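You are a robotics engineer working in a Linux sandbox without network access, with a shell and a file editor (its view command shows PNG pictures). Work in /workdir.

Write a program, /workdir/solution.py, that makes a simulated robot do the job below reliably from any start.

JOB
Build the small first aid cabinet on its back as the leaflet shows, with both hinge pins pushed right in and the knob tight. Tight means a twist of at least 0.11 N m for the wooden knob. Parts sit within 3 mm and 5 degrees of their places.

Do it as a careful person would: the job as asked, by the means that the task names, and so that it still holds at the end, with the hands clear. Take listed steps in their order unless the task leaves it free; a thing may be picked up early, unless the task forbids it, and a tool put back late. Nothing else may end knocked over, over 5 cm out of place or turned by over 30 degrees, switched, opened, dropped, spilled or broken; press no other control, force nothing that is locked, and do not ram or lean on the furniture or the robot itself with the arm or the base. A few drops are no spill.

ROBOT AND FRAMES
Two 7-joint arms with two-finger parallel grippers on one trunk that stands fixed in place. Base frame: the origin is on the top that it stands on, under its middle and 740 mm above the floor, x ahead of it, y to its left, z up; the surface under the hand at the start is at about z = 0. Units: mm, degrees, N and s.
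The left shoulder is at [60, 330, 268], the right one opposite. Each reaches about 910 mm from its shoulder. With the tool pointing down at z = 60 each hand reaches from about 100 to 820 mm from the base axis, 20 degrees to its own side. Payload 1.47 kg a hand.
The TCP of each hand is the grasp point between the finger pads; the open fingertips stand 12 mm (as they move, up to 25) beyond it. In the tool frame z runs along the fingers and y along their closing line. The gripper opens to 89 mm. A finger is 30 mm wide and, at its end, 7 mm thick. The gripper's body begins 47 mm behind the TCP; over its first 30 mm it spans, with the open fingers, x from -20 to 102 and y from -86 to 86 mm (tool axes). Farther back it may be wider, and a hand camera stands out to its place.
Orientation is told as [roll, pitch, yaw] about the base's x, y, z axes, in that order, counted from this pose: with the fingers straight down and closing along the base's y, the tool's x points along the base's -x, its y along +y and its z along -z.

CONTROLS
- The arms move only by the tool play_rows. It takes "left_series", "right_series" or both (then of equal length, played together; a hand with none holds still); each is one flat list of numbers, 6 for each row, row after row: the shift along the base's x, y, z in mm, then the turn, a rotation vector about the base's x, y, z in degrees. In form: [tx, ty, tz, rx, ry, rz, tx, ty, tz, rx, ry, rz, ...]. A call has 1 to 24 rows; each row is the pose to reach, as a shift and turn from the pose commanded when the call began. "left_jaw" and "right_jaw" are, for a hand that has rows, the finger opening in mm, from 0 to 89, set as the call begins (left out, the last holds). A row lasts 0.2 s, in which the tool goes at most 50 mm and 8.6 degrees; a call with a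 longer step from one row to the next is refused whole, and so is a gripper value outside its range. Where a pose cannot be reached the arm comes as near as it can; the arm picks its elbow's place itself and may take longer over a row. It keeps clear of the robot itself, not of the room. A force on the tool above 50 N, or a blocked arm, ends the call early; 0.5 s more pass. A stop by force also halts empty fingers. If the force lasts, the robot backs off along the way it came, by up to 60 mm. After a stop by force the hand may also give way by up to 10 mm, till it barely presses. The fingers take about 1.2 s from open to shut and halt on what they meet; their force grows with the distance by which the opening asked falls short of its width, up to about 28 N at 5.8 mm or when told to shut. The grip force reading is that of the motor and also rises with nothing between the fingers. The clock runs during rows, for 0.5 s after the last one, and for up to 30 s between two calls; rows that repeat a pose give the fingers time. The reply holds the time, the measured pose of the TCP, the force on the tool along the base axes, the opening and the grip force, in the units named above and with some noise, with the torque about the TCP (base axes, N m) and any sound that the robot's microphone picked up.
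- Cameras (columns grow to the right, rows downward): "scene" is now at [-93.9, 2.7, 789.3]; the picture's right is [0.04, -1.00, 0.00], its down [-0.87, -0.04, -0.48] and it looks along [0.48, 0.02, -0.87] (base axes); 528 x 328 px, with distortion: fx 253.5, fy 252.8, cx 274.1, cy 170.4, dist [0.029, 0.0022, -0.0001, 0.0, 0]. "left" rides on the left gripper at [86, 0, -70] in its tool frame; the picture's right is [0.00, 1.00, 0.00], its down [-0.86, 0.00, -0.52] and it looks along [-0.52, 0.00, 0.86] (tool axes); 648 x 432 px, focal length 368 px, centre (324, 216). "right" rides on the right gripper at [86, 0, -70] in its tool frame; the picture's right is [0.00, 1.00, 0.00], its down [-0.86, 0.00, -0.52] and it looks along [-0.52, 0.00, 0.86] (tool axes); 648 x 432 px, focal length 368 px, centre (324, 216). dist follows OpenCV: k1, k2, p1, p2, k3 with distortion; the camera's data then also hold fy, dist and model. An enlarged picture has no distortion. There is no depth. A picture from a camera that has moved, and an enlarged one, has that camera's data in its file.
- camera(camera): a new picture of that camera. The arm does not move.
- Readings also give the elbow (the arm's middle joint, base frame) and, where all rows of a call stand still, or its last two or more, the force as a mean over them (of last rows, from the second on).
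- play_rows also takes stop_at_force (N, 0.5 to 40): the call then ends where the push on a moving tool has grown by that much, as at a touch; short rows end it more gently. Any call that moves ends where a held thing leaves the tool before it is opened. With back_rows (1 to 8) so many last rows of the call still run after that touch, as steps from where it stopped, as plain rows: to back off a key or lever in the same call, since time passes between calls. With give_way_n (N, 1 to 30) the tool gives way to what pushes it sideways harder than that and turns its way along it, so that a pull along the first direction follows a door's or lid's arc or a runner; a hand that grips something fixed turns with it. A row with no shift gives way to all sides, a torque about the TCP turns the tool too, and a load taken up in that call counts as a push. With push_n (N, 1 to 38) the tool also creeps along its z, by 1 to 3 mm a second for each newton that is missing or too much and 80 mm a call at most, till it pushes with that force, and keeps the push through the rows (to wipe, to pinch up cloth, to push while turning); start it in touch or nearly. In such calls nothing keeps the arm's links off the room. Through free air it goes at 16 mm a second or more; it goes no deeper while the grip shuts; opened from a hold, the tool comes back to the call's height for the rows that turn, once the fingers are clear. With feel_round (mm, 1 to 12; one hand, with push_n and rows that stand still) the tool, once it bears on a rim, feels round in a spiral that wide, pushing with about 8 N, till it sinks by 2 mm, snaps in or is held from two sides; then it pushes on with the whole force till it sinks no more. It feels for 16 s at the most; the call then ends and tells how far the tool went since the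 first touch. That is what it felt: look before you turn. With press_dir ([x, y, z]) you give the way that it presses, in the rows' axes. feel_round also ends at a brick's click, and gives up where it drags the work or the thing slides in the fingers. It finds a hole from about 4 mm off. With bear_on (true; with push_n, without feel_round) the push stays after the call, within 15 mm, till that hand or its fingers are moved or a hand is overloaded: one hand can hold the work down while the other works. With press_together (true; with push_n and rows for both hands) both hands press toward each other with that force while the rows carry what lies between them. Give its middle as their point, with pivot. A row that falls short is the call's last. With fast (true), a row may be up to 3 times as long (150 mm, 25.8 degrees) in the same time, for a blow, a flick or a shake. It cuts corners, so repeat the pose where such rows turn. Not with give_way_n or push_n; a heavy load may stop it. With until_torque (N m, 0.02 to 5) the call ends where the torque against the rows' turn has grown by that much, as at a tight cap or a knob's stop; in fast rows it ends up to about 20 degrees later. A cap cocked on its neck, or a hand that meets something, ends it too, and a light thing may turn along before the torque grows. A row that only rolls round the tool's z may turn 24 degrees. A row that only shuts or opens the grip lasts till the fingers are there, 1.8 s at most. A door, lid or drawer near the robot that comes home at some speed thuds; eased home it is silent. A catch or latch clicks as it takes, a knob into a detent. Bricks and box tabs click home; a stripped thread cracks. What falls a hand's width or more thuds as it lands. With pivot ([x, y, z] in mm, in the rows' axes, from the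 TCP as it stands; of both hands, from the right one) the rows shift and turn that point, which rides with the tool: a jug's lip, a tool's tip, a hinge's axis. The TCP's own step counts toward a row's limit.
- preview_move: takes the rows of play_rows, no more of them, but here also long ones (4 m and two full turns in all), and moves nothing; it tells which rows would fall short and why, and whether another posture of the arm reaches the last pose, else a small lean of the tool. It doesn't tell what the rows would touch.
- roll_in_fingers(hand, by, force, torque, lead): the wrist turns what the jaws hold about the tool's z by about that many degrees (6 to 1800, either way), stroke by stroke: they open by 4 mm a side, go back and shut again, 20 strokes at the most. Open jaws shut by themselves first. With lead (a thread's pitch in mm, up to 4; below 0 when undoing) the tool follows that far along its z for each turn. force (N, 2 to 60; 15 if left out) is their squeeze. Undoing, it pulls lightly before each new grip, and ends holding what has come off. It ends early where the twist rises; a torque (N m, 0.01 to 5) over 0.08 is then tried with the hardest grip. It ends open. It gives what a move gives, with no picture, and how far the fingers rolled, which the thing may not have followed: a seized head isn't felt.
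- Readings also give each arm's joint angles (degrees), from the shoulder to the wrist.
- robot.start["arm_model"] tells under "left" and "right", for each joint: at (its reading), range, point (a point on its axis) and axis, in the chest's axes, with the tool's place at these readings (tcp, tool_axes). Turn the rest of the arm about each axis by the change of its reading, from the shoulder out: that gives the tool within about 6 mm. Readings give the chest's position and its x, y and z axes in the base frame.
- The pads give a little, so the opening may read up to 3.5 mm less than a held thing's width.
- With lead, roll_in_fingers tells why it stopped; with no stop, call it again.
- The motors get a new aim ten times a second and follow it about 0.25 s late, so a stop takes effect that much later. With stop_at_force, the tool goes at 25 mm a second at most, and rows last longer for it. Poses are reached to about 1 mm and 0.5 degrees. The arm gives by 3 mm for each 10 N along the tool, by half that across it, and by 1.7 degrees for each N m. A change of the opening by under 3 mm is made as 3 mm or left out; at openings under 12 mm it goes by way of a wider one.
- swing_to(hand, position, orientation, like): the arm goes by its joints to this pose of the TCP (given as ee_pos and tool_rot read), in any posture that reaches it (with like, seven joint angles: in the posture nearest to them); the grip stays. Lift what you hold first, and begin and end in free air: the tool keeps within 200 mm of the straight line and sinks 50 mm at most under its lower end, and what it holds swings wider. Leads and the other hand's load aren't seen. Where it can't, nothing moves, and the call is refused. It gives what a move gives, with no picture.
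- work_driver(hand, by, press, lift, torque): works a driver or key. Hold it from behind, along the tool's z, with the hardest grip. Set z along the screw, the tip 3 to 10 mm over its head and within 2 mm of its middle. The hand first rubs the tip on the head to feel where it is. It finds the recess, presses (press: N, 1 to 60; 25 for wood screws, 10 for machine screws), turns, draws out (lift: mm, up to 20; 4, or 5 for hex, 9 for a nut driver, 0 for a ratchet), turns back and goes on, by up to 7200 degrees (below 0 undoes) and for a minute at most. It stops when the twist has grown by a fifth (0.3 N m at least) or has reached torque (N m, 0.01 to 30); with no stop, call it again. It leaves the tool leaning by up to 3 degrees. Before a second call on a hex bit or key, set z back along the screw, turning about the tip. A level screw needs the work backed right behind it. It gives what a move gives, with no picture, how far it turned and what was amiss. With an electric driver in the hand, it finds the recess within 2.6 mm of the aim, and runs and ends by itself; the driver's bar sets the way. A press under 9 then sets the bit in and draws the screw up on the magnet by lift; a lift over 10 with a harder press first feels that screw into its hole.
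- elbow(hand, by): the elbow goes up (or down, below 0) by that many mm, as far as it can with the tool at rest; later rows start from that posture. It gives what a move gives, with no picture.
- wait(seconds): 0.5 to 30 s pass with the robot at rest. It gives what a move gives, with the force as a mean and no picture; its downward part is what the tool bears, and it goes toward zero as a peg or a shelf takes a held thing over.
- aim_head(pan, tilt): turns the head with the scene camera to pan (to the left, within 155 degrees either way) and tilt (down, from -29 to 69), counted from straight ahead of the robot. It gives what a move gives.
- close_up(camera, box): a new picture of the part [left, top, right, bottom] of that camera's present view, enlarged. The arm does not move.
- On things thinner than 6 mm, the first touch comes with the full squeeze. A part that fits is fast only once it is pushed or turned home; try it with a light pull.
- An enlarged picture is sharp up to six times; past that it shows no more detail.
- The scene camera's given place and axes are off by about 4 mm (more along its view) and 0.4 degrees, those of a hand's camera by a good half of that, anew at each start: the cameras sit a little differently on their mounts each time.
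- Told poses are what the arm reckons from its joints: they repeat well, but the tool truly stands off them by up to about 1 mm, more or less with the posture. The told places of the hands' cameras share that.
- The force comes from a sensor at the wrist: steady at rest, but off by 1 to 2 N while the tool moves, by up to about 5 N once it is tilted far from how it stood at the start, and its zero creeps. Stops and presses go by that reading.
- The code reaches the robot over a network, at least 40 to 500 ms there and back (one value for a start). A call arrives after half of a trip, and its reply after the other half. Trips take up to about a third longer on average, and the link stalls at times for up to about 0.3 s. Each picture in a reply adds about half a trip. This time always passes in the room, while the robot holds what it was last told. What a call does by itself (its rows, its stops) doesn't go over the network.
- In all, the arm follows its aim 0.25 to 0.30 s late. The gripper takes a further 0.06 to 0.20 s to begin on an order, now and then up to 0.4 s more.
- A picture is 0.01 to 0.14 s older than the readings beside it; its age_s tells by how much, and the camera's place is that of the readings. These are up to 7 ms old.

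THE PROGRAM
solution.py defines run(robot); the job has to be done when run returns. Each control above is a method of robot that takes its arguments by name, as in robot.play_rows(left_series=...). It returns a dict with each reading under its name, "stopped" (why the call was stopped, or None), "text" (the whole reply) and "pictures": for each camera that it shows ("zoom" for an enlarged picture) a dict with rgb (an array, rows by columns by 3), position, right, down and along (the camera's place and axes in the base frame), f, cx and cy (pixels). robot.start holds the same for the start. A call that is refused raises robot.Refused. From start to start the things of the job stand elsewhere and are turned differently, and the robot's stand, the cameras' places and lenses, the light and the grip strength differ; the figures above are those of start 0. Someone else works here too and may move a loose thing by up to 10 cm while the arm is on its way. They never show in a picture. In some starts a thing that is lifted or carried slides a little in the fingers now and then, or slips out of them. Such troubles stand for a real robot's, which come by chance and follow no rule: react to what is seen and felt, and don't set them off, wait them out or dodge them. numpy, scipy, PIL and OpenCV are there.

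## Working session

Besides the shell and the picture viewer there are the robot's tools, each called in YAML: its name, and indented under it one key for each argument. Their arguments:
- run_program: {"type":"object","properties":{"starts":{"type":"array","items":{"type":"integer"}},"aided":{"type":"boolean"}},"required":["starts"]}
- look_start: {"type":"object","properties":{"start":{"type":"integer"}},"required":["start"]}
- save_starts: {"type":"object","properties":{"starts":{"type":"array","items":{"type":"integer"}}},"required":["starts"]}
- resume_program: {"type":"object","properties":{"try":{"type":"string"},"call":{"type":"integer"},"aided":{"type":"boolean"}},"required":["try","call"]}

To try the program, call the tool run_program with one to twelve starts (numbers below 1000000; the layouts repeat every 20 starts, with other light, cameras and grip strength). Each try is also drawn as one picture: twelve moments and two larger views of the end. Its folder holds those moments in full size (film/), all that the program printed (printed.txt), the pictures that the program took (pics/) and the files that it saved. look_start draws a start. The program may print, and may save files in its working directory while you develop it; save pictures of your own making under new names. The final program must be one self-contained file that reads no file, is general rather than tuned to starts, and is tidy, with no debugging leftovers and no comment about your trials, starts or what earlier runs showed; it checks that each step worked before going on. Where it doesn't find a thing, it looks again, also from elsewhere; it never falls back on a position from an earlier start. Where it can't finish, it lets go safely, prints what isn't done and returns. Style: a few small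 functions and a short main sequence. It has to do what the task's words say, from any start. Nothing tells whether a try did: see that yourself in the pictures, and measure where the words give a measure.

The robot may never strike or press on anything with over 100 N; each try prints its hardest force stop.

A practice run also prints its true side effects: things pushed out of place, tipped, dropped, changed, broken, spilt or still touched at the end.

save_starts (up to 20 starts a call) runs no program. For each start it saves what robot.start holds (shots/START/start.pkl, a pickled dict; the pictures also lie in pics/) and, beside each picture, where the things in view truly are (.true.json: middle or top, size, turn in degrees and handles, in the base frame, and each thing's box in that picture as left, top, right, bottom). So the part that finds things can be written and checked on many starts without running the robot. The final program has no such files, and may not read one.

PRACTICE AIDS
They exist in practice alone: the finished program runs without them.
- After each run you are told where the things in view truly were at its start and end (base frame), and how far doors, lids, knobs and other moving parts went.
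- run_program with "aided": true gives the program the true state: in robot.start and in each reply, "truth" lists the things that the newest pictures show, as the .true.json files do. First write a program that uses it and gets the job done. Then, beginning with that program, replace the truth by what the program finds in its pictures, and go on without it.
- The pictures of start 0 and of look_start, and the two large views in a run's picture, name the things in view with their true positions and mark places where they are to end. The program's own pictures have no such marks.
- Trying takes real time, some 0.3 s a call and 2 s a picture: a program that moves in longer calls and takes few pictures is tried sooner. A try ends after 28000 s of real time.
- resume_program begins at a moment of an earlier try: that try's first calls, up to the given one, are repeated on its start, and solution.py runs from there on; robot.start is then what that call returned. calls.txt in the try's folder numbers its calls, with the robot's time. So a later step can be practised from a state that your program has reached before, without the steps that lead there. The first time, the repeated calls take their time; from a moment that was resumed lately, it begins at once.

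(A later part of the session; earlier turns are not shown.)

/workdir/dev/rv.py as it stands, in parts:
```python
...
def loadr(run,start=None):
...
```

```bash
cd /workdir/dev; grep -n ">>" ../runs/024_start0/log.txt | head -40; W=250 ./lg 24 0 0 330 "MOUNT|FIT|INHAND|offset|TROUBLE|>>|LIKE"
```

```text
3:    4.5 >> calibrate right
24:   35.0 >> calibrate left
43:   59.9 >> find left hinge side
54:   67.4 >> take left hinge side
65:   85.6 >> insert left
164:  188.0 >> check left hinge side
172:  192.5 >> find left plain side
182:  203.0 >> take left plain side
195:  223.6 >> insert left
317:  357.7 >> find left plain side
328:  363.7 >> take left plain side
341:  382.2 >> insert left
364:  413.1 >> find left plain side
375:  420.9 >> take left plain side
388:  440.9 >> insert left
502:  567.5 >> find left plain side
511:  575.4 >> take left plain side
524:  595.5 >> insert left
637:  712.7 >> check left plain side
645:  717.0 >> find left end board
663:  723.5 >> take left end board
676:  742.6 >> insert left
702:  771.5 >> check left end board
710:  776.3 >> find left end board
724:  783.8 >> take left end board
737:  803.3 >> insert left
767:  836.1 >> check left end board
775:  840.7 >> find left shelf
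787:  848.1 >> take left shelf
800:  868.0 >> insert left
838:  909.8 >> check left shelf
846:  914.7 >> find left shelf
854:  922.0 >> take left shelf
867:  941.7 >> insert left
912:  992.5 >> check left shelf
923: 1002.8 >> find right divider
930: 1006.4 >> take right divider
937: 1013.5 >> find right divider
945: 1019.3 >> take right divider
952: 1024.5 >> find right divider
 4.5 >> calibrate right
 28.4 MOUNT [-1.71 -0.84 -0.99 0.03 -0. 0.02] [388.02 38.01 11.05 0.02 -0. -91.5]
 35.0 >> calibrate left
 59.9 MOUNT [0.6 0.35 -0.65 0.06 0.08 -0.16] [388.87 39.01 10.78 0.02 -0.01 -91.39]
 59.9 >> find left hinge side
 67.4 >> take left hinge side
 76.3 FIT take HINGE_SIDE pic 15 moved [0.77 -0.38 -0.51 -0. 0. -0.13] like 0.97 -> [365.1 271.76 78.43 -0. 0. -169.29]
 85.6 >> insert left
 92.1 INHAND hinge side 16 [1.1 -6.6 -34.2] tilt 0
 92.1 FIT refit joined pic 16 moved [0.39 -0.1 0.21 0.02 0.01 -0.] like 0.97 -> [388.76 38.62 10.99 0.02 0.01 -91.39]
 99.0 offset hinge side [0.35 4.53 14.05] 661
 104.2 offset hinge side [0.39 0.05 10.8] 665
 110.4 offset hinge side [-0.62 0.68 11.7] 665
 113.0 offset hinge side [0.12 -0.48 11.] 665
 119.4 offset hinge side [1.59 -0.16 11.] 665
 125.8 offset hinge side [-0.53 -0.24 11.] 665
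 128.3 offset hinge side [0.87 1.59 11.1] 665
 134.9 offset hinge side [-0.76 -1.08 9.9] 665
 141.2 offset hinge side [0.44 -1.34 11.1] 665
 147.6 offset hinge side [-0.51 1.07 11.2] 665
 153.9 offset hinge side [0.17 1.8 11.2] 665
 160.5 offset hinge side [0.17 -1.58 10.4] 665
 166.9 offset hinge side [1.69 0.06 10.9] 665
 173.4 offset hinge side [-1.21 -1.09 9.2] 665
 179.8 offset hinge side [0.98 1.55 11.8] 665
 186.6 offset hinge side [-0.57 -1.62 5.9] 665
 186.6 offset hinge side [-0.57 -1.62 5.9] 670
 188.0 offset hinge side [0.11 -1.1 0.] 671
 188.0 >> check left hinge side
 192.5 FIT refit joined pic 17 moved [0.69 -0.42 0.35 0.05 -0.02 0.05] like 0.85 -> [388.33 37.94 11.13 0.05 -0.02 -91.34]
 192.5 FIT check HINGE_SIDE pic 17 moved [0.42 -0.07 -0.39 0. -0.32 -0.05] like 0.72 -> [305.27 39.46 76.39 0. -0.32 -91.39]
 192.5 LIKE HINGE_SIDE 17 0.97
 192.5 >> find left plain side
 203.0 >> take left plain side
 212.0 FIT take PLAIN_SIDE pic 19 moved [1.17 -0.28 -0.48 -0. 0.01 -0.13] like 0.98 -> [373.17 228.57 78.42 -0. 0.01 -169.29]
 223.6 >> insert left
 230.6 INHAND plain side 20 [1.6 0. -37.8] tilt 0
 230.6 FIT refit joined pic 20 moved [-0.77 0.59 -0.09 0.03 -0.02 0.06] like 0.94 -> [388.94 38.7 10.69 0.03 -0.02 -91.28]
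 237.9 offset plain side [-1.1 2.63 10.54] 661
 244.1 offset plain side [0.03 0. 12.] 665
 250.1 offset plain side [0.26 0.66 12.6] 665
 256.2 offset plain side [-0.26 -0.76 11.9] 665
 262.3 offset plain side [-0.03 -0.45 12.] 665
 268.4 offset plain side [-1.1 -0.55 12.4] 665
 274.6 offset plain side [0.65 0.17 12.1] 665
 280.7 offset plain side [-1.29 -1.07 12.2] 665
 286.8 offset plain side [1.02 -0.24 12.7] 665
 293.0 offset plain side [-0.45 0.49 12.] 665
 295.5 offset plain side [-0.24 0.99 11.6] 665
 301.8 offset plain side [-0.69 -1.32 12.1] 665
 308.0 offset plain side [0.9 -0.68 12.] 665
 313.0 offset plain side [-1.48 0.39 11.8] 665
 319.1 offset plain side [0.36 1.77 12.3] 665
 324.0 offset plain side [-0.87 -1.99 12.2] 665
```

```bash
cd /workdir/dev; W=230 ./lg 24 0 66 135; echo ....; W=230 ./lg 24 0 212 270
```

```text
 66.2 l n=22 goal [329.92 269.95 396.27 0. 21. 90.] err [0.71 0.52 0.52 -0.1 0.1 0.] F [-0.5 -0.1 -0.7] M [-0.02 -0.06 0.05] w 88.8 q7 -40.8 
 67.4 l n=3 goal [329.92 269.95 396.27 0. 21. 90.] err [-0.32 -0.48 -0.41 -0.04 0. 0.09] F [0. -0.2 -0.6] M [0. 0.01 0.01] w 88.8 q7 -40.7 
 67.4 PIC 14 left [330.4 269.5 396. 0. 21. 90.1]
 67.4 cand HINGE_SIDE 14 0.98 [365.93 271.54 -169.16]
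 67.4 cand HINGE_SIDE 14 0.73 [374.18 228.42 -169.18]
 67.4 cand HINGE_SIDE 14 0.67 [399.68 233.3 -169.19]
 67.4 cand HINGE_SIDE 14 0.68 [317.24 217.54 -169.17]
 67.4 cand HINGE_SIDE 14 0.57 [283.43 255.72 -169.13]
 67.4 cand HINGE_SIDE 14 0.56 [448.34 287.32 -169.15]
 67.4 >> take left hinge side
 73.0 l n=15 goal [385.57 275.3 190. 0. 0. -169.16] err [0.27 -1.07 -0.4 0.4 -0.1 0.06] F [-0.3 -0.2 0.1] M [0.04 -0.05 0.] w 88.8 q7 39.9 
 74.5 l n=4 goal [385.57 275.3 127.93 0. 0. -169.16] err [0.18 0.58 0.67 -0. -0.3 -0.14] F [0. 0. -0.1] M [0. 0.02 0.01] w 88.8 q7 39.3 
 76.3 l n=1 {'left_jaw': 22.0} goal [385.5 274.7 128.6 0. -0.3 -169.3] err [-0. 0. -0.2 -0. 0. -0.] F [0.2 0. 0.] M [0. 0.05 0.01] w 22.4 q7 39.3 
 76.3 PIC 15 left [385.5 274.7 128.4 0. -0.3 -169.3]
 76.3 FIT take HINGE_SIDE pic 15 moved [0.77 -0.38 -0.51 -0. 0. -0.13] like 0.97 -> [365.1 271.76 78.43 -0. 0. -169.29]
 78.4 l n=3 touch=5 goal [365.1 271.76 117.43 0. 0. -169.29] err [-0.35 0.33 -0.33 0.1 0.3 -0.01] F [0. -0.1 0.] M [0.02 0. -0.01] w 22.4 q7 42.0 
 79.7 l n=3 touch=5 goal [365.1 271.76 117.43 0. 0. -169.29] err [0.11 0.04 -0.13 -0. 0.1 0.09] F [-0.2 0. 0.3] M [0.01 -0.03 0.02] w 22.4 q7 42.0 
 82.9 l n=13 touch=6 goal [365. 271.7 62.3 0. 0.1 -169.2] err [0.12 -0.43 0.1 -0.1 -0.1 -0.] F [0. 0.2 -0.1] M [-0.02 0.02 0.] w 22.4 q7 39.2 
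 84.1 l n=1 {'left_jaw': 0.0} goal [364.8 272.1 62.4 -0.1 0. -169.2] err [0.02 0.1 0. 0.1 0. -0.1] F [-0.2 -0.5 0.] M [0.01 -0.03 0.] w 11.9 q7 39.2 
 85.6 l n=4 goal [364.8 272. 97.4 0. 0. -169.3] err [-0.49 -0.42 0.2 -0.1 -0. 0.1] F [0.2 0.1 -1.3] M [0. 0.02 -0.01] w 11.9 q7 41.3 
 85.6 >> insert left
 86.8 l n=3 goal [365.2 272.5 190. -0.1 0. -169.2] err [0.78 0.87 0. -0. 0. 0.] F [-0.1 -0.1 -1.5] M [0.03 0. 0.01] w 11.9 q7 43.0 
 90.0 l n=12 goal [337.58 110.02 190. 0. 0. -91.39] err [-0.79 0.4 -0.3 -0. -0.1 -0.41] F [0.2 -0.1 -1.1] M [0.02 0.04 0.01] w 11.9 q7 129.7 
 91.2 l n=3 goal [337.58 110.02 170.75 0. 0. -91.39] err [0.22 0.03 0.35 0. 0. 0.19] F [-0.1 0.1 -1.1] M [0. 0. 0.01] w 11.9 q7 130.2 
 92.1 l n=1 {'left_jaw': 0.0} goal [337.6 109.8 171.1 0. 0. -91.2] err [0.1 0. 0.1 0. 0. 0.] F [0. -0.1 -1.1] M [0.02 0.02 0.01] w 11.9 q7 130.2 
 92.1 PIC 16 left [337.6 109.7 171.2 0. 0. -91.2]
 92.1 INHAND hinge side 16 [1.1 -6.6 -34.2] tilt 0
 92.1 FIT refit joined pic 16 moved [0.39 -0.1 0.21 0.02 0.01 -0.] like 0.97 -> [388.76 38.62 10.99 0.02 0.01 -91.39]
 93.1 l n=1 goal [337.6 109.7 190. 0. 0. -91.2] err [-0.39 -0.41 -0.4 0. 0. -0.1] F [0.2 -0.1 -1.5] M [0.03 0.04 0.01] w 11.9 q7 131.1 
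 94.3 l n=2 goal [309.78 40.29 190. 0. 0. -91.39] err [0.68 0.24 -0.1 0. 0. 0.09] F [-0.2 -0.1 -1.1] M [0.03 -0.01 0.] w 11.9 q7 139.1 
 96.0 l n=5 goal [309.78 40.29 89.75 0. 0. -91.39] err [-0.41 -0.09 0.25 0. 0. 0.09] F [-0.4 0. -1.3] M [0.01 -0.05 0.01] w 11.9 q7 138.1 
 99.0 l n=16 touch=2 goal [309.7 40.7 68. 0. 0. -91.3] err [0.79 0.62 6.8 0. -0.1 -0.] F [0.1 0. -0.2] M [-0.07 -0.03 0.03] w 11.9 q7 137.9 STOP13 by as much as was asked; the commanded pose now lies on the row's line, as far alon
 99.0 offset hinge side [0.35 4.53 14.05] 661
 100.4 l n=3 touch=5 goal [305.78 40.39 76.8 0. 0. -91.39] err [-0.1 -0.38 0.5 0. 0. 0.19] F [-0.1 0.1 -1.1] M [0. 0. 0.] w 11.9 q7 138.6 
 101.7 l n=3 touch=5 goal [305.78 40.39 76.8 0. 0. -91.39] err [-0.42 0.21 -0.5 0. 0. -0.01] F [0.1 -0.4 -1.4] M [0.07 0.01 0.] w 11.9 q7 138.2 
 102.9 l n=3 touch=5 goal [305.78 40.39 76.8 0. 0. -91.39] err [0.18 0.12 -0.1 -0.1 0. -0.01] F [-0.3 -0.4 -1.3] M [0.06 -0.02 0.] w 11.9 q7 138.3 
 104.2 l n=6 touch=2 goal [305.9 40.2 69.7 -0.1 -0. -91.4] err [0.2 -0.1 4.9 0. 0. -0.1] F [-0.3 0.3 0.] M [0.01 0. -0.04] w 11.9 q7 138.2 STOP4 by as much as was asked; the commanded pose now lies on the row's line, as far along 
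 104.2 offset hinge side [0.39 0.05 10.8] 665
 105.5 l n=3 touch=5 goal [306.48 40.37 76.8 0. 0. -91.39] err [-0.33 0.21 0.5 -0.1 0.1 -0.11] F [-0.1 -0.1 -1.1] M [0.01 -0.02 0.01] w 11.9 q7 138.0 
 106.8 l n=3 touch=5 goal [306.48 40.37 76.8 0. 0. -91.39] err [-0.51 -0.79 -0.1 0.1 0.1 0.09] F [0.2 0. -1.3] M [-0.01 0.03 0.01] w 11.9 q7 138.6 
 108.0 l n=3 touch=5 goal [306.48 40.37 76.8 0. 0. -91.39] err [0.46 0.43 0.1 0.1 0.1 0.29] F [-0.3 -0.2 -1.3] M [0.04 -0.03 0.01] w 11.9 q7 138.8 
 109.3 l n=3 touch=5 goal [306.48 40.37 76.8 0. 0. -91.39] err [-0.13 0.22 -0.5 0.1 -0.4 -0.01] F [0. 0. -1.4] M [0.02 0.01 0.] w 11.9 q7 137.9 
 110.4 l n=6 touch=2 goal [306.7 40.5 69.3 0.1 -0.4 -91.4] err [-0.35 -0.2 6.2 0. 0. 0.] F [0.2 -0.3 -1.2] M [0.06 0.03 0.01] w 11.9 q7 137.9 STOP3 by as much as was asked; the commanded pose now lies on the row's line, as far alo
 110.4 offset hinge side [-0.62 0.68 11.7] 665
 111.7 l n=3 touch=5 goal [305.08 40.4 76.8 0. 0. -91.39] err [0.1 0.12 -0.2 0. 0.1 -0.21] F [0. -0.1 -1.3] M [0.03 0.02 0.] w 11.9 q7 138.4 
 113.0 l n=6 touch=2 goal [305.2 40.3 69.6 0. 0.1 -91.6] err [-0.01 0.1 5.2 -0. -0. 0.] F [-0.1 0. -1.] M [0. -0.01 0.01] w 11.9 q7 138.4 STOP4 by as much as was asked; the commanded pose now lies on the row's line, as far along a
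 113.0 offset hinge side [0.12 -0.48 11.] 665
 114.3 l n=3 touch=5 goal [305.76 39.69 76.8 0. 0. -91.39] err [0.29 -0.26 -0.5 0. 0.1 -0.01] F [0. 0. -1.3] M [0. 0.01 0.01] w 11.9 q7 138.7 
 115.6 l n=3 touch=5 goal [305.76 39.69 76.8 0. 0. -91.39] err [0.39 -0.15 0.2 0.1 -0. -0.01] F [-0.1 -0.2 -1.1] M [0.03 -0.01 0.] w 11.9 q7 138.6 
 116.8 l n=3 touch=5 goal [305.76 39.69 76.8 0. 0. -91.39] err [-0.73 0.52 0.1 -0.4 0.1 0.19] F [-0.1 -0.1 -1.2] M [0.02 0. 0.] w 11.9 q7 138.0 
 118.1 l n=3 touch=5 goal [305.76 39.69 76.8 0. 0. -91.39] err [0.6 -0.35 -0.5 0.2 -0. -0.31] F [0.1 0. -1.2] M [0. 0.02 0.] w 11.9 q7 138.4 
 119.4 l n=6 touch=2 goal [305.4 39.1 69.3 0.2 0. -91.7] err [0.29 0.23 5.5 -0.1 0. 0.] F [0. 0.2 0.] M [-0.03 0.02 -0.01] w 11.9 q7 138.3 STOP4 by as much as was asked; the commanded pose now lies on the row's line, as far along 
 119.4 offset hinge side [1.59 -0.16 11.] 665
 120.7 l n=3 touch=5 goal [305.8 41.09 76.8 0. 0. -91.39] err [-0.82 0.18 -0.4 0.1 0. 0.19] F [-0.1 0. -1.3] M [0.02 -0.01 0.] w 11.9 q7 138.5 
 122.0 l n=3 touch=5 goal [305.8 41.09 76.8 0. 0. -91.39] err [0.28 0.21 0.3 0.2 0. 0.09] F [0.1 0. -1.3] M [0.01 0.01 0.] w 11.9 q7 138.6 
 123.2 l n=3 touch=5 goal [305.8 41.09 76.8 0. 0. -91.39] err [-0.41 -0.21 0.1 -0.3 -0.1 -0.31] F [0.2 -0.2 -1.2] M [0.04 0.04 0.] w 11.9 q7 137.6 
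 124.5 l n=3 touch=5 goal [305.8 41.09 76.8 0. 0. -91.39] err [0.69 -0.28 0.4 0.2 -0.1 0.29] F [-0.2 -0.1 -1.] M [0.02 -0.03 0.] w 11.9 q7 138.8 
 125.8 l n=6 touch=2 goal [305.5 40.4 70.2 0.2 -0.1 -91.1] err [-0.49 0.11 4.6 0. 0. -0.] F [-0.5 0.4 -0.3] M [-0.14 -0.03 0.] w 11.9 q7 138.8 STOP4 by as much as was asked; the commanded pose now lies on the row's line, as far al
 125.8 offset hinge side [-0.53 -0.24 11.] 665
 127.1 l n=3 touch=5 goal [306.46 39.67 76.8 0. 0. -91.39] err [-0.24 0.23 0.2 -0.2 0.1 -0.21] F [-0.1 0. -1.3] M [0.01 -0.01 0.] w 11.9 q7 137.9 
 128.3 l n=6 touch=2 goal [306.7 39.9 70. -0.2 0.1 -91.6] err [0.37 0.59 4.9 -0. -0. -0.] F [0. -0.2 -0.3] M [-0.13 0.01 -0.02] w 11.9 q7 137.9 STOP3 by as much as was asked; the commanded pose now lies on the row's line, as far a
 128.3 offset hinge side [0.87 1.59 11.1] 665
 129.7 l n=3 touch=5 goal [305.1 41.1 76.8 0. 0. -91.39] err [0.02 -0.8 -0.1 -0.2 0.1 -0.21] F [-0.1 0. -1.3] M [0.01 -0.03 0.01] w 11.9 q7 138.1 
 130.9 l n=3 touch=5 goal [305.1 41.1 76.8 0. 0. -91.39] err [-0.2 -0. 0.2 0.4 0.1 0.39] F [-0.1 0.2 -1.3] M [-0.01 -0.01 -0.01] w 11.9 q7 139.3 
 132.1 l n=3 touch=5 goal [305.1 41.1 76.8 0. 0. -91.39] err [0.19 0.41 0.3 -0.1 -0.4 -0.21] F [-0.1 0.1 -1.3] M [-0.02 0. 0.] w 11.9 q7 137.5 
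 133.4 l n=3 touch=5 goal [305.1 41.1 76.8 0. 0. -91.39] err [-0.47 -0.91 -0.1 -0.1 0.1 0.09] F [-0.2 -0.2 -1.3] M [0.03 -0.03 -0.01] w 11.9 q7 138.4 
 134.9 l n=6 touch=2 goal [304.2 41.6 69.7 -0.1 0.1 -91.3] err [0.38 0.5 4. -0. 0. 0.] F [0.1 -0.2 -1.2] M [0.03 0.02 0.] w 11.9 q7 138.4 STOP4 by as much as was asked; the commanded pose now lies on the row's line, as far along a
 134.9 offset hinge side [-0.76 -1.08 9.9] 665
....
 212.0 l n=1 {'left_jaw': 22.0} goal [394.4 232.4 128.6 0. 0. -169.1] err [0.41 0.02 0.1 0. 0.2 -0.] F [0.1 -0.1 0.1] M [0.03 0.02 -0.01] w 21.4 q7 44.8 
 212.0 PIC 19 left [394. 232.3 128.7 0. 0.2 -169.1]
 212.0 FIT take PLAIN_SIDE pic 19 moved [1.17 -0.28 -0.48 -0. 0.01 -0.13] like 0.98 -> [373.17 228.57 78.42 -0. 0.01 -169.29]
 214.1 l n=3 touch=5 goal [373.17 228.57 117.42 0. 0. -169.29] err [0.05 0.98 0.28 0.1 0.2 -0.21] F [0.2 -0.1 -0.1] M [0.04 0.03 0.01] w 21.4 q7 47.2 
 215.3 l n=3 touch=5 goal [373.17 228.57 117.42 0. 0. -169.29] err [-0.25 -0.59 -0.82 0.1 -0.2 0.09] F [0. -0.4 0.] M [0.07 0. -0.01] w 21.4 q7 46.8 
 216.6 l n=3 touch=5 goal [373.17 228.57 117.42 0. 0. -169.29] err [-0.32 0.64 0.08 -0.4 -0.1 0.29] F [0.1 -0.1 0.] M [0.03 0.02 -0.01] w 21.4 q7 47.4 
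 217.8 l n=3 touch=5 goal [373.17 228.57 117.42 0. 0. -169.29] err [0.65 -0.15 0.68 0.2 0.3 -0.11] F [0.2 -0.2 0.] M [0.04 0.03 0.] w 21.4 q7 47.1 
 220.9 l n=12 touch=6 goal [372.5 228.6 63.1 0.2 0.3 -169.4] err [-0.21 -0.57 -0.5 0. 0. 0.] F [0. 0. 0.] M [0.02 0. 0.] w 21.4 q7 42.8 
 222.1 l n=1 {'left_jaw': 0.0} goal [372.6 229.2 62.6 0.2 0.3 -169.4] err [0.06 0.29 -0. 0.1 0. 0.] F [0.2 -1.5 0.1] M [0.01 0. 0.04] w 11.9 q7 42.8 
 223.6 l n=4 goal [372.6 228.9 97.6 0.3 0.3 -169.4] err [-0.08 0.12 0.3 -0.1 -0. 0.] F [0. -0.3 -1.7] M [0.06 0.02 -0.01] w 11.9 q7 46.2 
 223.6 >> insert left
 224.8 l n=3 goal [372.7 228.8 190. 0.2 0.3 -169.4] err [0.67 -0.23 -0.6 0. -0. 0.] F [0.5 -0.4 -1.7] M [0.09 0.08 -0.01] w 11.9 q7 49.0 
 228.5 l n=15 goal [439.69 -32.78 190. 0. 0.3 88.66] err [-0.22 -0.32 -0.3 -0. -0.2 0.04] F [0.1 -0.1 -1.6] M [0.03 0.03 -0.01] w 11.9 q7 -58.6 
 229.7 l n=3 goal [439.69 -32.78 171.32 0. 0.3 88.66] err [0.68 -0.39 0.58 0.2 0.1 0.04] F [-0.2 0. -1.3] M [0.04 -0.02 0.] w 11.9 q7 -59.7 
 230.6 l n=1 {'left_jaw': 0.0} goal [440.1 -32.1 171.9 0.2 0.4 88.7] err [-0. 0. 0.1 0. 0. -0.] F [-0.3 -0.1 -1.1] M [0.04 -0.03 0.] w 11.9 q7 -59.7 
 230.6 PIC 20 left [440.1 -32.1 172. 0.2 0.4 88.7]
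 230.6 INHAND plain side 20 [1.6 0. -37.8] tilt 0
 230.6 FIT refit joined pic 20 moved [-0.77 0.59 -0.09 0.03 -0.02 0.06] like 0.94 -> [388.94 38.7 10.69 0.03 -0.02 -91.28]
 231.6 l n=1 goal [440.1 -32.1 190. 0.2 0.4 88.7] err [-0.2 0.1 0.1 -0.1 -0. -0.] F [0.3 -0.3 -1.4] M [0.06 0.04 -0.01] w 11.9 q7 -58.6 
 232.6 l n=2 goal [467.93 37.43 190. -0. 0.3 88.72] err [-0.05 0.73 -0.3 0.2 0.1 -0.12] F [0.1 -0.5 -1.3] M [0.1 0.01 0.] w 11.9 q7 -65.0 
 234.2 l n=5 goal [467.93 37.43 89.96 -0. 0.3 88.72] err [0.18 -0.77 -0.26 0. -0.2 -0.02] F [0.1 -0.1 -1.3] M [0.01 0.03 0.] w 11.9 q7 -72.8 
 237.9 l n=16 touch=2 goal [468.7 37.6 67.7 0. 0.1 88.7] err [-1.29 -0.63 3.8 -0.1 0.2 0.1] F [0.5 -0.6 -0.4] M [-0.02 -0.04 0.01] w 11.9 q7 -74.2 STOP15 by as much as was asked; the commanded pose now lies on the row's line, as f
 237.9 offset plain side [-1.1 2.63 10.54] 661
 239.2 l n=3 touch=5 goal [471.93 37.34 73.5 -0. 0.3 88.72] err [1.24 0.55 0.41 -0.1 0. 0.08] F [-0.3 0.1 -1.4] M [0. -0.02 -0.01] w 11.9 q7 -74.3 
 240.4 l n=3 touch=5 goal [471.93 37.34 73.5 -0. 0.3 88.72] err [-0.06 0.73 -0.3 -0.1 0. -0.22] F [0.1 -0.2 -1.4] M [0.05 0.02 0.] w 11.9 q7 -74.4 
 241.7 l n=3 touch=5 goal [471.93 37.34 73.5 -0. 0.3 88.72] err [-0.53 -0.49 0.3 -0.1 0. 0.28] F [0.1 -0.2 -1.2] M [0.04 0.03 0.] w 11.9 q7 -73.9 
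 242.9 l n=3 touch=5 goal [471.93 37.34 73.5 -0. 0.3 88.72] err [-0.15 0.32 0.1 0.1 -0.1 -0.32] F [0. -0.1 -1.3] M [0.04 0.02 -0.01] w 11.9 q7 -74.4 
 244.1 l n=6 touch=2 goal [471.6 37.2 66.6 0.1 0.2 88.4] err [0.19 -0.28 5.9 0. 0. -0.] F [0.1 -0.6 -0.4] M [0.03 -0.03 0.] w 11.9 q7 -74.4 STOP3 by as much as was asked; the commanded pose now lies on the row's line, as far along
 244.1 offset plain side [0.03 0. 12.] 665
 245.3 l n=3 touch=5 goal [471.23 37.36 73.5 -0. 0.3 88.72] err [-0.46 0.02 0.2 0.1 -0.1 -0.02] F [0. -0.2 -1.4] M [0.05 0.02 0.] w 11.9 q7 -73.8 
 246.5 l n=3 touch=5 goal [471.23 37.36 73.5 -0. 0.3 88.72] err [0.64 0.04 -0.5 -0. -0.1 0.28] F [0. -0.1 -1.2] M [0.03 0.01 -0.01] w 11.9 q7 -73.6 
 247.8 l n=3 touch=5 goal [471.23 37.36 73.5 -0. 0.3 88.72] err [-0.36 -0.08 0.5 0. -0.1 -0.02] F [-0.1 0. -1.2] M [0.02 0. 0.] w 11.9 q7 -73.6 
 249.0 l n=3 touch=5 goal [471.23 37.36 73.5 -0. 0.3 88.72] err [0.04 -0.07 0. -0.1 0.4 -0.22] F [0. 0.1 -1.5] M [0.01 0.01 -0.01] w 11.9 q7 -74.3 
 250.1 l n=6 touch=2 goal [471.3 37.4 66.5 -0.1 0.7 88.5] err [0.02 -0.01 6.6 0. -0. -0.] F [0.1 0. -1.3] M [0.02 0.02 -0.01] w 11.9 q7 -74.3 STOP2 by as much as was asked; the commanded pose now lies on the row's line, as far alo
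 250.1 offset plain side [0.26 0.66 12.6] 665
 251.4 l n=3 touch=5 goal [472.63 37.33 73.5 -0. 0.3 88.72] err [-0.33 0.12 0.1 -0. -0.3 0.18] F [-0.1 -0.4 -1.3] M [0.07 -0.02 -0.01] w 11.9 q7 -73.3 
 252.6 l n=3 touch=5 goal [472.63 37.33 73.5 -0. 0.3 88.72] err [0.67 0.04 -0.1 -0.1 0.2 -0.32] F [0. -0.4 -1.3] M [0.08 0.01 0.] w 11.9 q7 -74.2 
 253.8 l n=3 touch=5 goal [472.63 37.33 73.5 -0. 0.3 88.72] err [-0.43 0.22 0.3 -0.1 0.2 0.38] F [0.2 -0.2 -1.4] M [0.05 0.03 -0.01] w 11.9 q7 -73.4 
 255.1 l n=3 touch=5 goal [472.63 37.33 73.5 -0. 0.3 88.72] err [-0.03 0.23 -0.8 0.3 -0.2 -0.12] F [0. -0.1 -1.2] M [0.05 0.01 -0.01] w 11.9 q7 -73.8 
 256.2 l n=6 touch=2 goal [472.4 37.3 65.7 0.3 0.1 88.6] err [-0.21 -0.17 6.7 0. 0.1 -0.] F [-0.1 -0.7 -0.3] M [0.08 0. -0.01] w 11.9 q7 -73.9 STOP2 by as much as was asked; the commanded pose now lies on the row's line, as far al
 256.2 offset plain side [-0.26 -0.76 11.9] 665
 257.4 l n=3 touch=5 goal [471.94 38.04 73.5 -0. 0.3 88.72] err [0.25 0.05 0.6 -0. -0.1 0.08] F [0.2 -0.1 -1.2] M [0.03 0.02 0.] w 11.9 q7 -73.2 
 258.7 l n=3 touch=5 goal [471.94 38.04 73.5 -0. 0.3 88.72] err [0.06 0.14 -0.4 -0.1 -0.1 -0.22] F [0. -0.1 -1.3] M [0.04 0. -0.01] w 11.9 q7 -73.5 
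 259.9 l n=3 touch=5 goal [471.94 38.04 73.5 -0. 0.3 88.72] err [0.25 0.25 0.1 -0.1 0. -0.02] F [0.2 0.1 -1.5] M [0.01 0.04 -0.02] w 11.9 q7 -73.3 
 261.1 l n=3 touch=5 goal [471.94 38.04 73.5 -0. 0.3 88.72] err [-0.53 -0.37 -0.1 -0.1 0. 0.18] F [0. -0.1 -1.2] M [0.05 0.01 -0.01] w 11.9 q7 -73.0 
 262.3 l n=6 touch=2 goal [472.3 37.5 66.4 -0.1 0.3 88.9] err [-0.23 -0.11 6.1 -0. 0. -0.] F [-0.7 0.2 1.] M [0.18 0.02 0.05] w 11.9 q7 -73.0 STOP3 by as much as was asked; the commanded pose now lies on the row's line, as far alo
 262.3 offset plain side [-0.03 -0.45 12.] 665
 263.6 l n=3 touch=5 goal [471.91 36.64 73.5 -0. 0.3 88.72] err [0.45 0.42 0.2 0.3 0. -0.22] F [0.2 -0.1 -1.3] M [0.05 0.04 -0.01] w 11.9 q7 -73.3 
 264.8 l n=3 touch=5 goal [471.91 36.64 73.5 -0. 0.3 88.72] err [-0.02 -0.89 -0.3 0.1 0. -0.02] F [0.1 -0.3 -1.2] M [0.06 0.01 -0.01] w 11.9 q7 -73.1 
 266.1 l n=3 touch=5 goal [471.91 36.64 73.5 -0. 0.3 88.72] err [-0.36 0.8 0.2 0.1 0. 0.28] F [0.1 -0.3 -1.3] M [0.07 0.04 -0.01] w 11.9 q7 -72.6 
 267.3 l n=3 touch=5 goal [471.91 36.64 73.5 -0. 0.3 88.72] err [-0.43 -0.6 -0.1 -0.5 0.1 -0.22] F [-0.1 0. -1.4] M [0.03 -0.01 0.] w 11.9 q7 -72.9 
 268.4 l n=6 touch=2 goal [472.5 36.2 66.4 -0.5 0.4 88.5] err [-0.04 -0.16 6.5 -0. 0. -0.] F [0.4 -0.2 -0.9] M [0.06 0.05 0.] w 11.9 q7 -72.9 STOP3 by as much as was asked; the commanded pose now lies on the row's line, as far alo
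 268.4 offset plain side [-1.1 -0.55 12.4] 665
 269.7 l n=3 touch=5 goal [471.24 38.06 73.5 -0. 0.3 88.72] err [0.73 0.56 -0.1 0.4 0. -0.02] F [0. -0.1 -1.6] M [0.05 0.01 -0.01] w 11.9 q7 -73.0 
```

```bash
cd /workdir/dev; python3 rv.py 24 0 15,16,19,20; python3 - <<'E'
from rv import *
P,D=loadr(24,0)
for n in (14,15,16,17,19,20):
    print(n,P[n].t)
    for x in P[n].truth:
        if any(k in x['name'] for k in ('side','back')): print('   ',{k:v for k,v in x.items() if k!='box'})
E
```

```text
14 67.4
    {'name': 'cabinet back panel', 'centre': [387.0, 39.0, 6.0], 'size': [280.0, 190.0, 12.0], 'yaw': -91.0, 'tilt': 0, 'foot_top_z': [0.0, 12.0]}
    {'name': 'hinge side', 'centre': [363.0, 278.0, 47.0], 'size': [280.0, 26.0, 89.0], 'yaw': -169.0, 'tilt': 0, 'foot_top_z': [2.0, 91.0]}
    {'name': 'plain side', 'centre': [372.0, 228.0, 41.0], 'size': [280.0, 12.0, 77.0], 'yaw': -169.0, 'tilt': 0, 'foot_top_z': [2.0, 79.0]}
15 76.3
    {'name': 'cabinet back panel', 'centre': [387.0, 39.0, 6.0], 'size': [280.0, 190.0, 12.0], 'yaw': -91.0, 'tilt': 0, 'foot_top_z': [0.0, 12.0]}
    {'name': 'hinge side', 'centre': [363.0, 278.0, 47.0], 'size': [280.0, 26.0, 89.0], 'yaw': -169.0, 'tilt': 0, 'foot_top_z': [2.0, 91.0]}
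    {'name': 'plain side', 'centre': [372.0, 228.0, 41.0], 'size': [280.0, 12.0, 77.0], 'yaw': -169.0, 'tilt': 0, 'foot_top_z': [2.0, 79.0]}
16 92.1
    {'name': 'cabinet back panel', 'centre': [387.0, 39.0, 6.0], 'size': [280.0, 190.0, 12.0], 'yaw': -91.0, 'tilt': 0, 'foot_top_z': [0.0, 12.0]}
    {'name': 'hinge side', 'centre': [331.0, 109.0, 153.0], 'size': [280.0, 26.0, 89.0], 'yaw': -91.0, 'tilt': 0, 'foot_top_z': [108.0, 198.0]}
    {'name': 'plain side', 'centre': [372.0, 228.0, 41.0], 'size': [280.0, 12.0, 77.0], 'yaw': -169.0, 'tilt': 0, 'foot_top_z': [2.0, 79.0]}
17 192.5
    {'name': 'cabinet back panel', 'centre': [387.0, 38.0, 6.0], 'size': [280.0, 190.0, 12.0], 'yaw': -91.0, 'tilt': 0, 'foot_top_z': [0.0, 12.0]}
    {'name': 'hinge side', 'centre': [298.0, 40.0, 46.0], 'size': [280.0, 26.0, 89.0], 'yaw': -91.0, 'tilt': 0, 'foot_top_z': [1.0, 90.0]}
    {'name': 'plain side', 'centre': [372.0, 228.0, 41.0], 'size': [280.0, 12.0, 77.0], 'yaw': -169.0, 'tilt': 0, 'foot_top_z': [2.0, 79.0]}
19 212.0
    {'name': 'cabinet back panel', 'centre': [387.0, 38.0, 6.0], 'size': [280.0, 190.0, 12.0], 'yaw': -91.0, 'tilt': 0, 'foot_top_z': [0.0, 12.0]}
    {'name': 'hinge side', 'centre': [298.0, 40.0, 46.0], 'size': [280.0, 26.0, 89.0], 'yaw': -91.0, 'tilt': 0, 'foot_top_z': [1.0, 90.0]}
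    {'name': 'plain side', 'centre': [372.0, 228.0, 41.0], 'size': [280.0, 12.0, 77.0], 'yaw': -169.0, 'tilt': 0, 'foot_top_z': [2.0, 79.0]}
20 230.6
    {'name': 'cabinet back panel', 'centre': [387.0, 38.0, 6.0], 'size': [280.0, 190.0, 12.0], 'yaw': -91.0, 'tilt': 0, 'foot_top_z': [0.0, 12.0]}
    {'name': 'hinge side', 'centre': [298.0, 40.0, 46.0], 'size': [280.0, 26.0, 89.0], 'yaw': -91.0, 'tilt': 0, 'foot_top_z': [1.0, 90.0]}
    {'name': 'plain side', 'centre': [440.0, -31.0, 150.0], 'size': [280.0, 12.0, 77.0], 'yaw': 89.0, 'tilt': 0, 'foot_top_z': [111.0, 189.0]}
```

View /workdir/pics/a.png

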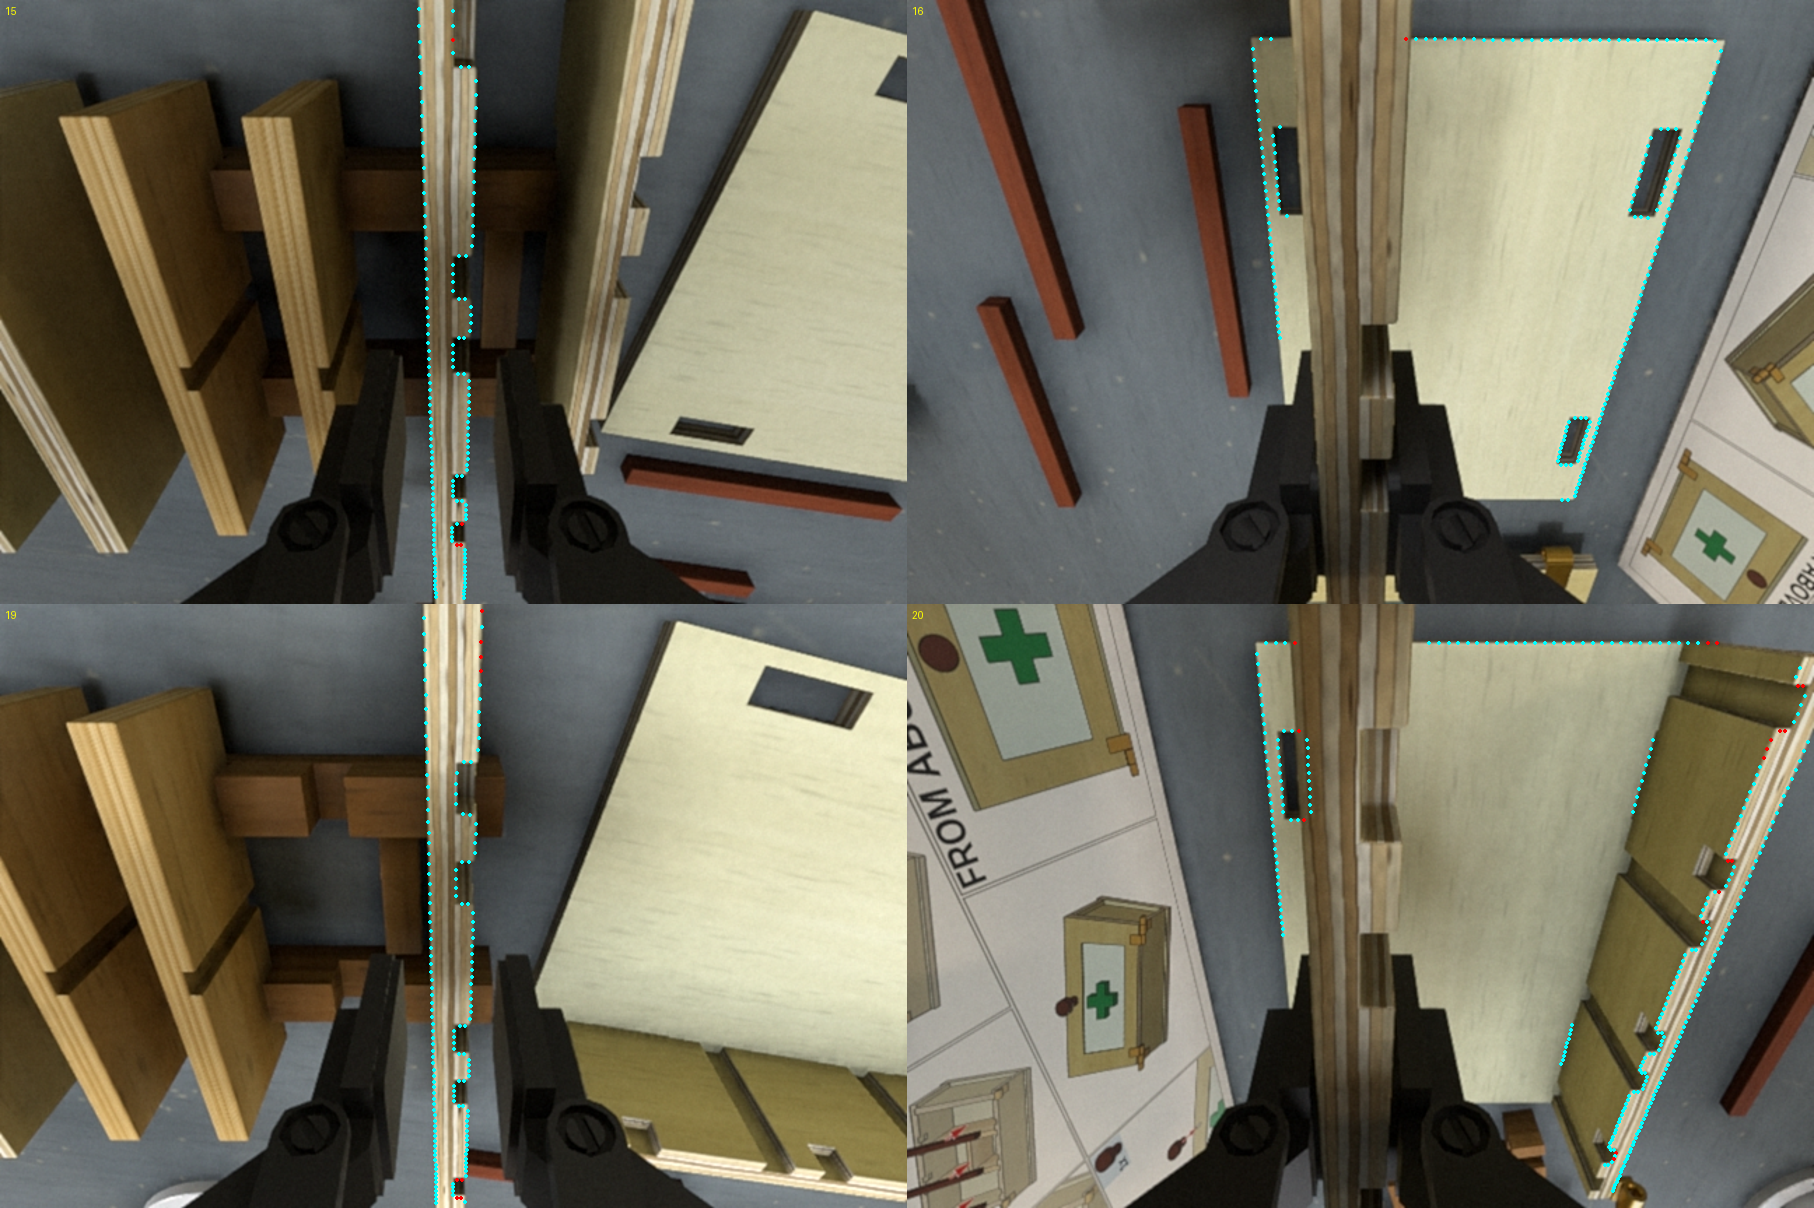

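```bash
cd /workdir; grep -l feel_round runs/*/solution.py; grep -c feel_round runs/*/calls.txt | grep -v ":0"; ls dev/old; for r in $(grep -l feel_round runs/*/solution.py | head -8); do echo == $r; grep -n feel_round $r | cut -c1-220; done
```

```text
runs/011_start0/solution.py
runs/012_start0/solution.py
runs/013_start0/solution.py
runs/014_start0/solution.py
runs/015_start0/solution.py
runs/016_start0/solution.py
runs/017_start13/solution.py
runs/017_start17/solution.py
runs/017_start19/solution.py
runs/017_start2/solution.py
runs/017_start4/solution.py
runs/017_start6/solution.py
runs/017_start9/solution.py
Ml.pkl
Mr.pkl
c1.py
c2.py
c3.py
geo.py
lib0.py
m1.py
p0_head.py
p1_shapes.py
p2_vision.py
p3_hands.py
p4_job.py
s2.py
s3.py
t1.py
t2.py
t3.py
t4.py
t5.py
t6.py
t7.py
t_common.py
v1.py
== runs/011_start0/solution.py
398:            L.move(pose(z=depth+1)@goal); L.play([L.aim]*2,push_n=8,feel_round=3); print(L.reading['text'][-400:]); print(as_step(inv(target)@L.now()@rel))
== runs/012_start0/solution.py
412:        h.move(pose(z=depth+1)@goal); h.play([h.aim]*2,push_n=8,feel_round=3); print(h.reading['text'][-400:]); print(as_step(inv(target)@h.now()@rel))
== runs/013_start0/solution.py
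418:        h.move(pose(z=depth+1)@goal); h.play([h.aim]*2,push_n=8,feel_round=3); print(h.reading['text'][-400:]); print(as_step(inv(target)@h.now()@rel))
== runs/014_start0/solution.py
429:        h.move(pose(z=depth+1)@goal); h.play([h.aim]*2,push_n=8,feel_round=3); print(h.reading['text'][-400:]); print(as_step(inv(target)@h.now()@rel))
== runs/015_start0/solution.py
430:        h.move(pose(z=depth+1)@goal); h.play([h.aim]*2,push_n=8,feel_round=3); print(h.reading['text'][-400:]); print(as_step(inv(target)@h.now()@rel))
== runs/016_start0/solution.py
430:        h.move(pose(z=depth+1)@goal); h.play([h.aim]*2,push_n=8,feel_round=3); print(h.reading['text'][-400:]); print(as_step(inv(target)@h.now()@rel))
== runs/017_start13/solution.py
430:        h.move(pose(z=depth+1)@goal); h.play([h.aim]*2,push_n=8,feel_round=3); print(h.reading['text'][-400:]); print(as_step(inv(target)@h.now()@rel))
== runs/017_start17/solution.py
430:        h.move(pose(z=depth+1)@goal); h.play([h.aim]*2,push_n=8,feel_round=3); print(h.reading['text'][-400:]); print(as_step(inv(target)@h.now()@rel))
```

```bash
cd /workdir/dev; for s in 0 3 9 19; do echo == $s; grep -E "MOUNT|INHAND" ../runs/024_start$s/log.txt | head -22 | sed 's/  */ /g'; grep -E "offset.* 670" ../runs/024_start$s/log.txt| sed 's/  */ /g'; done
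```

```text
== 0
 28.4 MOUNT [-1.71 -0.84 -0.99 0.03 -0. 0.02] [388.02 38.01 11.05 0.02 -0. -91.5 ]
 59.9 MOUNT [ 0.6 0.35 -0.65 0.06 0.08 -0.16] [388.87 39.01 10.78 0.02 -0.01 -91.39]
 92.1 INHAND hinge side 16 [ 1.1 -6.6 -34.2] tilt 0
 230.6 INHAND plain side 20 [ 1.6 0. -37.8] tilt 0
 390.9 INHAND plain side 23 [ -0.2 -0.5 -72.6] tilt 0
 447.9 INHAND plain side 26 [ 1.4 -0.2 -38.3] tilt 1
 602.4 INHAND plain side 29 [ 1.5 -0.5 -45.1] tilt 0
 749.5 INHAND end board 33 [ -1. 0.2 -33.4] tilt 1
 810.3 INHAND end board 37 [ -1.7 0.4 -33. ] tilt 0
 875.0 INHAND shelf 41 [ 1.9 -0.4 -28.4] tilt 0
 951.9 INHAND shelf 45 [ 0.6 -0.3 -28.3] tilt 0
 186.6 offset hinge side [-0.57 -1.62 5.9 ] 670
 711.2 offset plain side [-0.92 2.47 6.7 ] 670
 767.8 offset end board [-0.19 0.34 62.4 ] 670
 832.6 offset end board [ 0.05 -1.01 60.7 ] 670
 906.3 offset shelf [ 0.82 0.19 60.4 ] 670
 989.0 offset shelf [-0.87 0.2 60.9 ] 670
== 3
 34.1 MOUNT [-0.16 0.44 -2.22 0.01 -0.04 -0.02] [372.42 37.64 10.71 -0.02 0.02 -94.2 ]
 69.1 MOUNT [-0.62 0.47 5.64 -0.23 0.03 0.06] [374.22 37.32 12.1 0.01 -0.01 -94.2 ]
 108.0 INHAND hinge side 16 [ 1.1 -6.7 -32.2] tilt 0
 284.1 INHAND hinge side 19 [ 0.5 -7. -35.7] tilt 0
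 444.6 INHAND plain side 23 [ 0.7 0.4 -38.7] tilt 0
 512.2 INHAND end board 27 [ 1.1 0.1 -33.4] tilt 0
 579.2 INHAND end board 31 [ 1.4 -0.2 -32.8] tilt 0
 637.4 INHAND shelf 35 [ 1.1 -0.2 -28.5] tilt 0
 731.0 INHAND shelf 39 [ 0.3 0.2 -28.3] tilt 0
 395.9 offset hinge side [-1.13 -1.15 6.1 ] 670
 467.1 offset plain side [-0.35 1.22 6.2 ] 670
 537.8 offset end board [ 0.14 -0.7 61.3 ] 670
 592.8 offset end board [-0.34 -0.02 60.8 ] 670
 681.1 offset shelf [-0.79 -0.44 61. ] 670
 744.5 offset shelf [ 0.23 0.37 61.5 ] 670
== 9
 33.6 MOUNT [-0.1 -0.69 -1.93 -0.09 -0.09 0.34] [367.61 46.96 11.06 0.02 0.03 -88.05]
 63.2 MOUNT [ 1.11 -0.96 1.27 0.16 0.08 -0.04] [365.68 45.38 11.93 -0. 0.01 -88.11]
 94.6 INHAND hinge side 16 [ -1.1 -6.7 -32.9] tilt 0
 161.7 INHAND plain side 20 [ -1.6 0.1 -38. ] tilt 0
 258.8 INHAND end board 24 [ 1.5 0.3 -32.5] tilt 0
 316.6 INHAND end board 28 [ 1.1 -0.2 -33.3] tilt 0
 365.5 INHAND shelf 32 [ -1.7 -0.1 -28.5] tilt 0
 424.9 INHAND shelf 36 [ -1.3 -0. -29.1] tilt 0
 539.5 INHAND divider 40 [ -0.5 -0.2 -25.2] tilt 0
 631.8 INHAND rail 44 [ 1.6 0.5 -5.8] tilt 0
 686.3 INHAND rail 48 [ 2.6 0.4 -5.9] tilt 0
 786.4 INHAND rail 52 [ 2.2 -0.3 -7. ] tilt 11
 902.5 INHAND rail 55 [ 2.7 -0.1 -7.1] tilt 9
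 1041.1 INHAND door 59 [ 0.6 -7.6 0.3] tilt 1
 1045.2 INHAND door 60 [ 0.4 -7.1 1. ] tilt 21
 1053.6 INHAND door 61 [ 0.3 -6.6 0.8] tilt 1
 1057.6 INHAND door 62 [ 0.8 -6.3 0.1] tilt 21
 1111.9 INHAND door 65 [ 1. -7. 0.6] tilt 0
 1115.9 INHAND door 66 [ 0.9 -6.7 1. ] tilt 21
 1123.7 INHAND door 67 [ 1. -6.5 0.6] tilt 0
 1128.0 INHAND door 68 [ 1.1 -7.4 0.4] tilt 21
 1192.5 INHAND door 72 [ 0.8 -7. 0.5] tilt 0
 122.7 offset hinge side [1.24 0.07 6.1 ] 670
 219.8 offset plain side [ 1.33 -0.34 5.7 ] 670
 276.7 offset end board [-0.49 0.24 60.7 ] 670
 328.0 offset end board [-0.18 -0.15 60.8 ] 670
 382.2 offset shelf [-0.11 0.55 60.7 ] 670
 497.2 offset shelf [ 1.4 0.18 60.7 ] 670
 595.9 offset divider [-1.19 0.51 52.7 ] 670
 649.4 offset rail [0.19 0.75 6.8 ] 670
 748.9 offset rail [-0.19 0.75 6.9 ] 670
 845.3 offset rail [-1.56 0.49 7.5 ] 670
 846.6 offset rail [-1.62 0.49 2.61] 670
 847.8 offset rail [-2.66 0.12 2.61] 670
 1000.8 offset rail [-0.96 1.8 7.8 ] 670
== 19
 33.5 MOUNT [-0.5 1.56 2.35 -0.22 0.06 -0.01] [314.69 -18.09 12.83 -0.04 0.03 -89.34]
 71.1 MOUNT [ 1.14 0.66 -1.06 0.23 -0.16 -0.04] [314.11 -19.55 12.18 -0.06 0.03 -89.5 ]
 111.4 INHAND hinge side 16 [ -1. -6.1 -32.8] tilt 0
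 183.7 INHAND plain side 20 [ -1.2 0.5 -38.9] tilt 0
 375.0 INHAND plain side 23 [ -1.1 0.4 -38.5] tilt 1
 136.3 offset hinge side [-0. 0.58 5.6 ] 670
```

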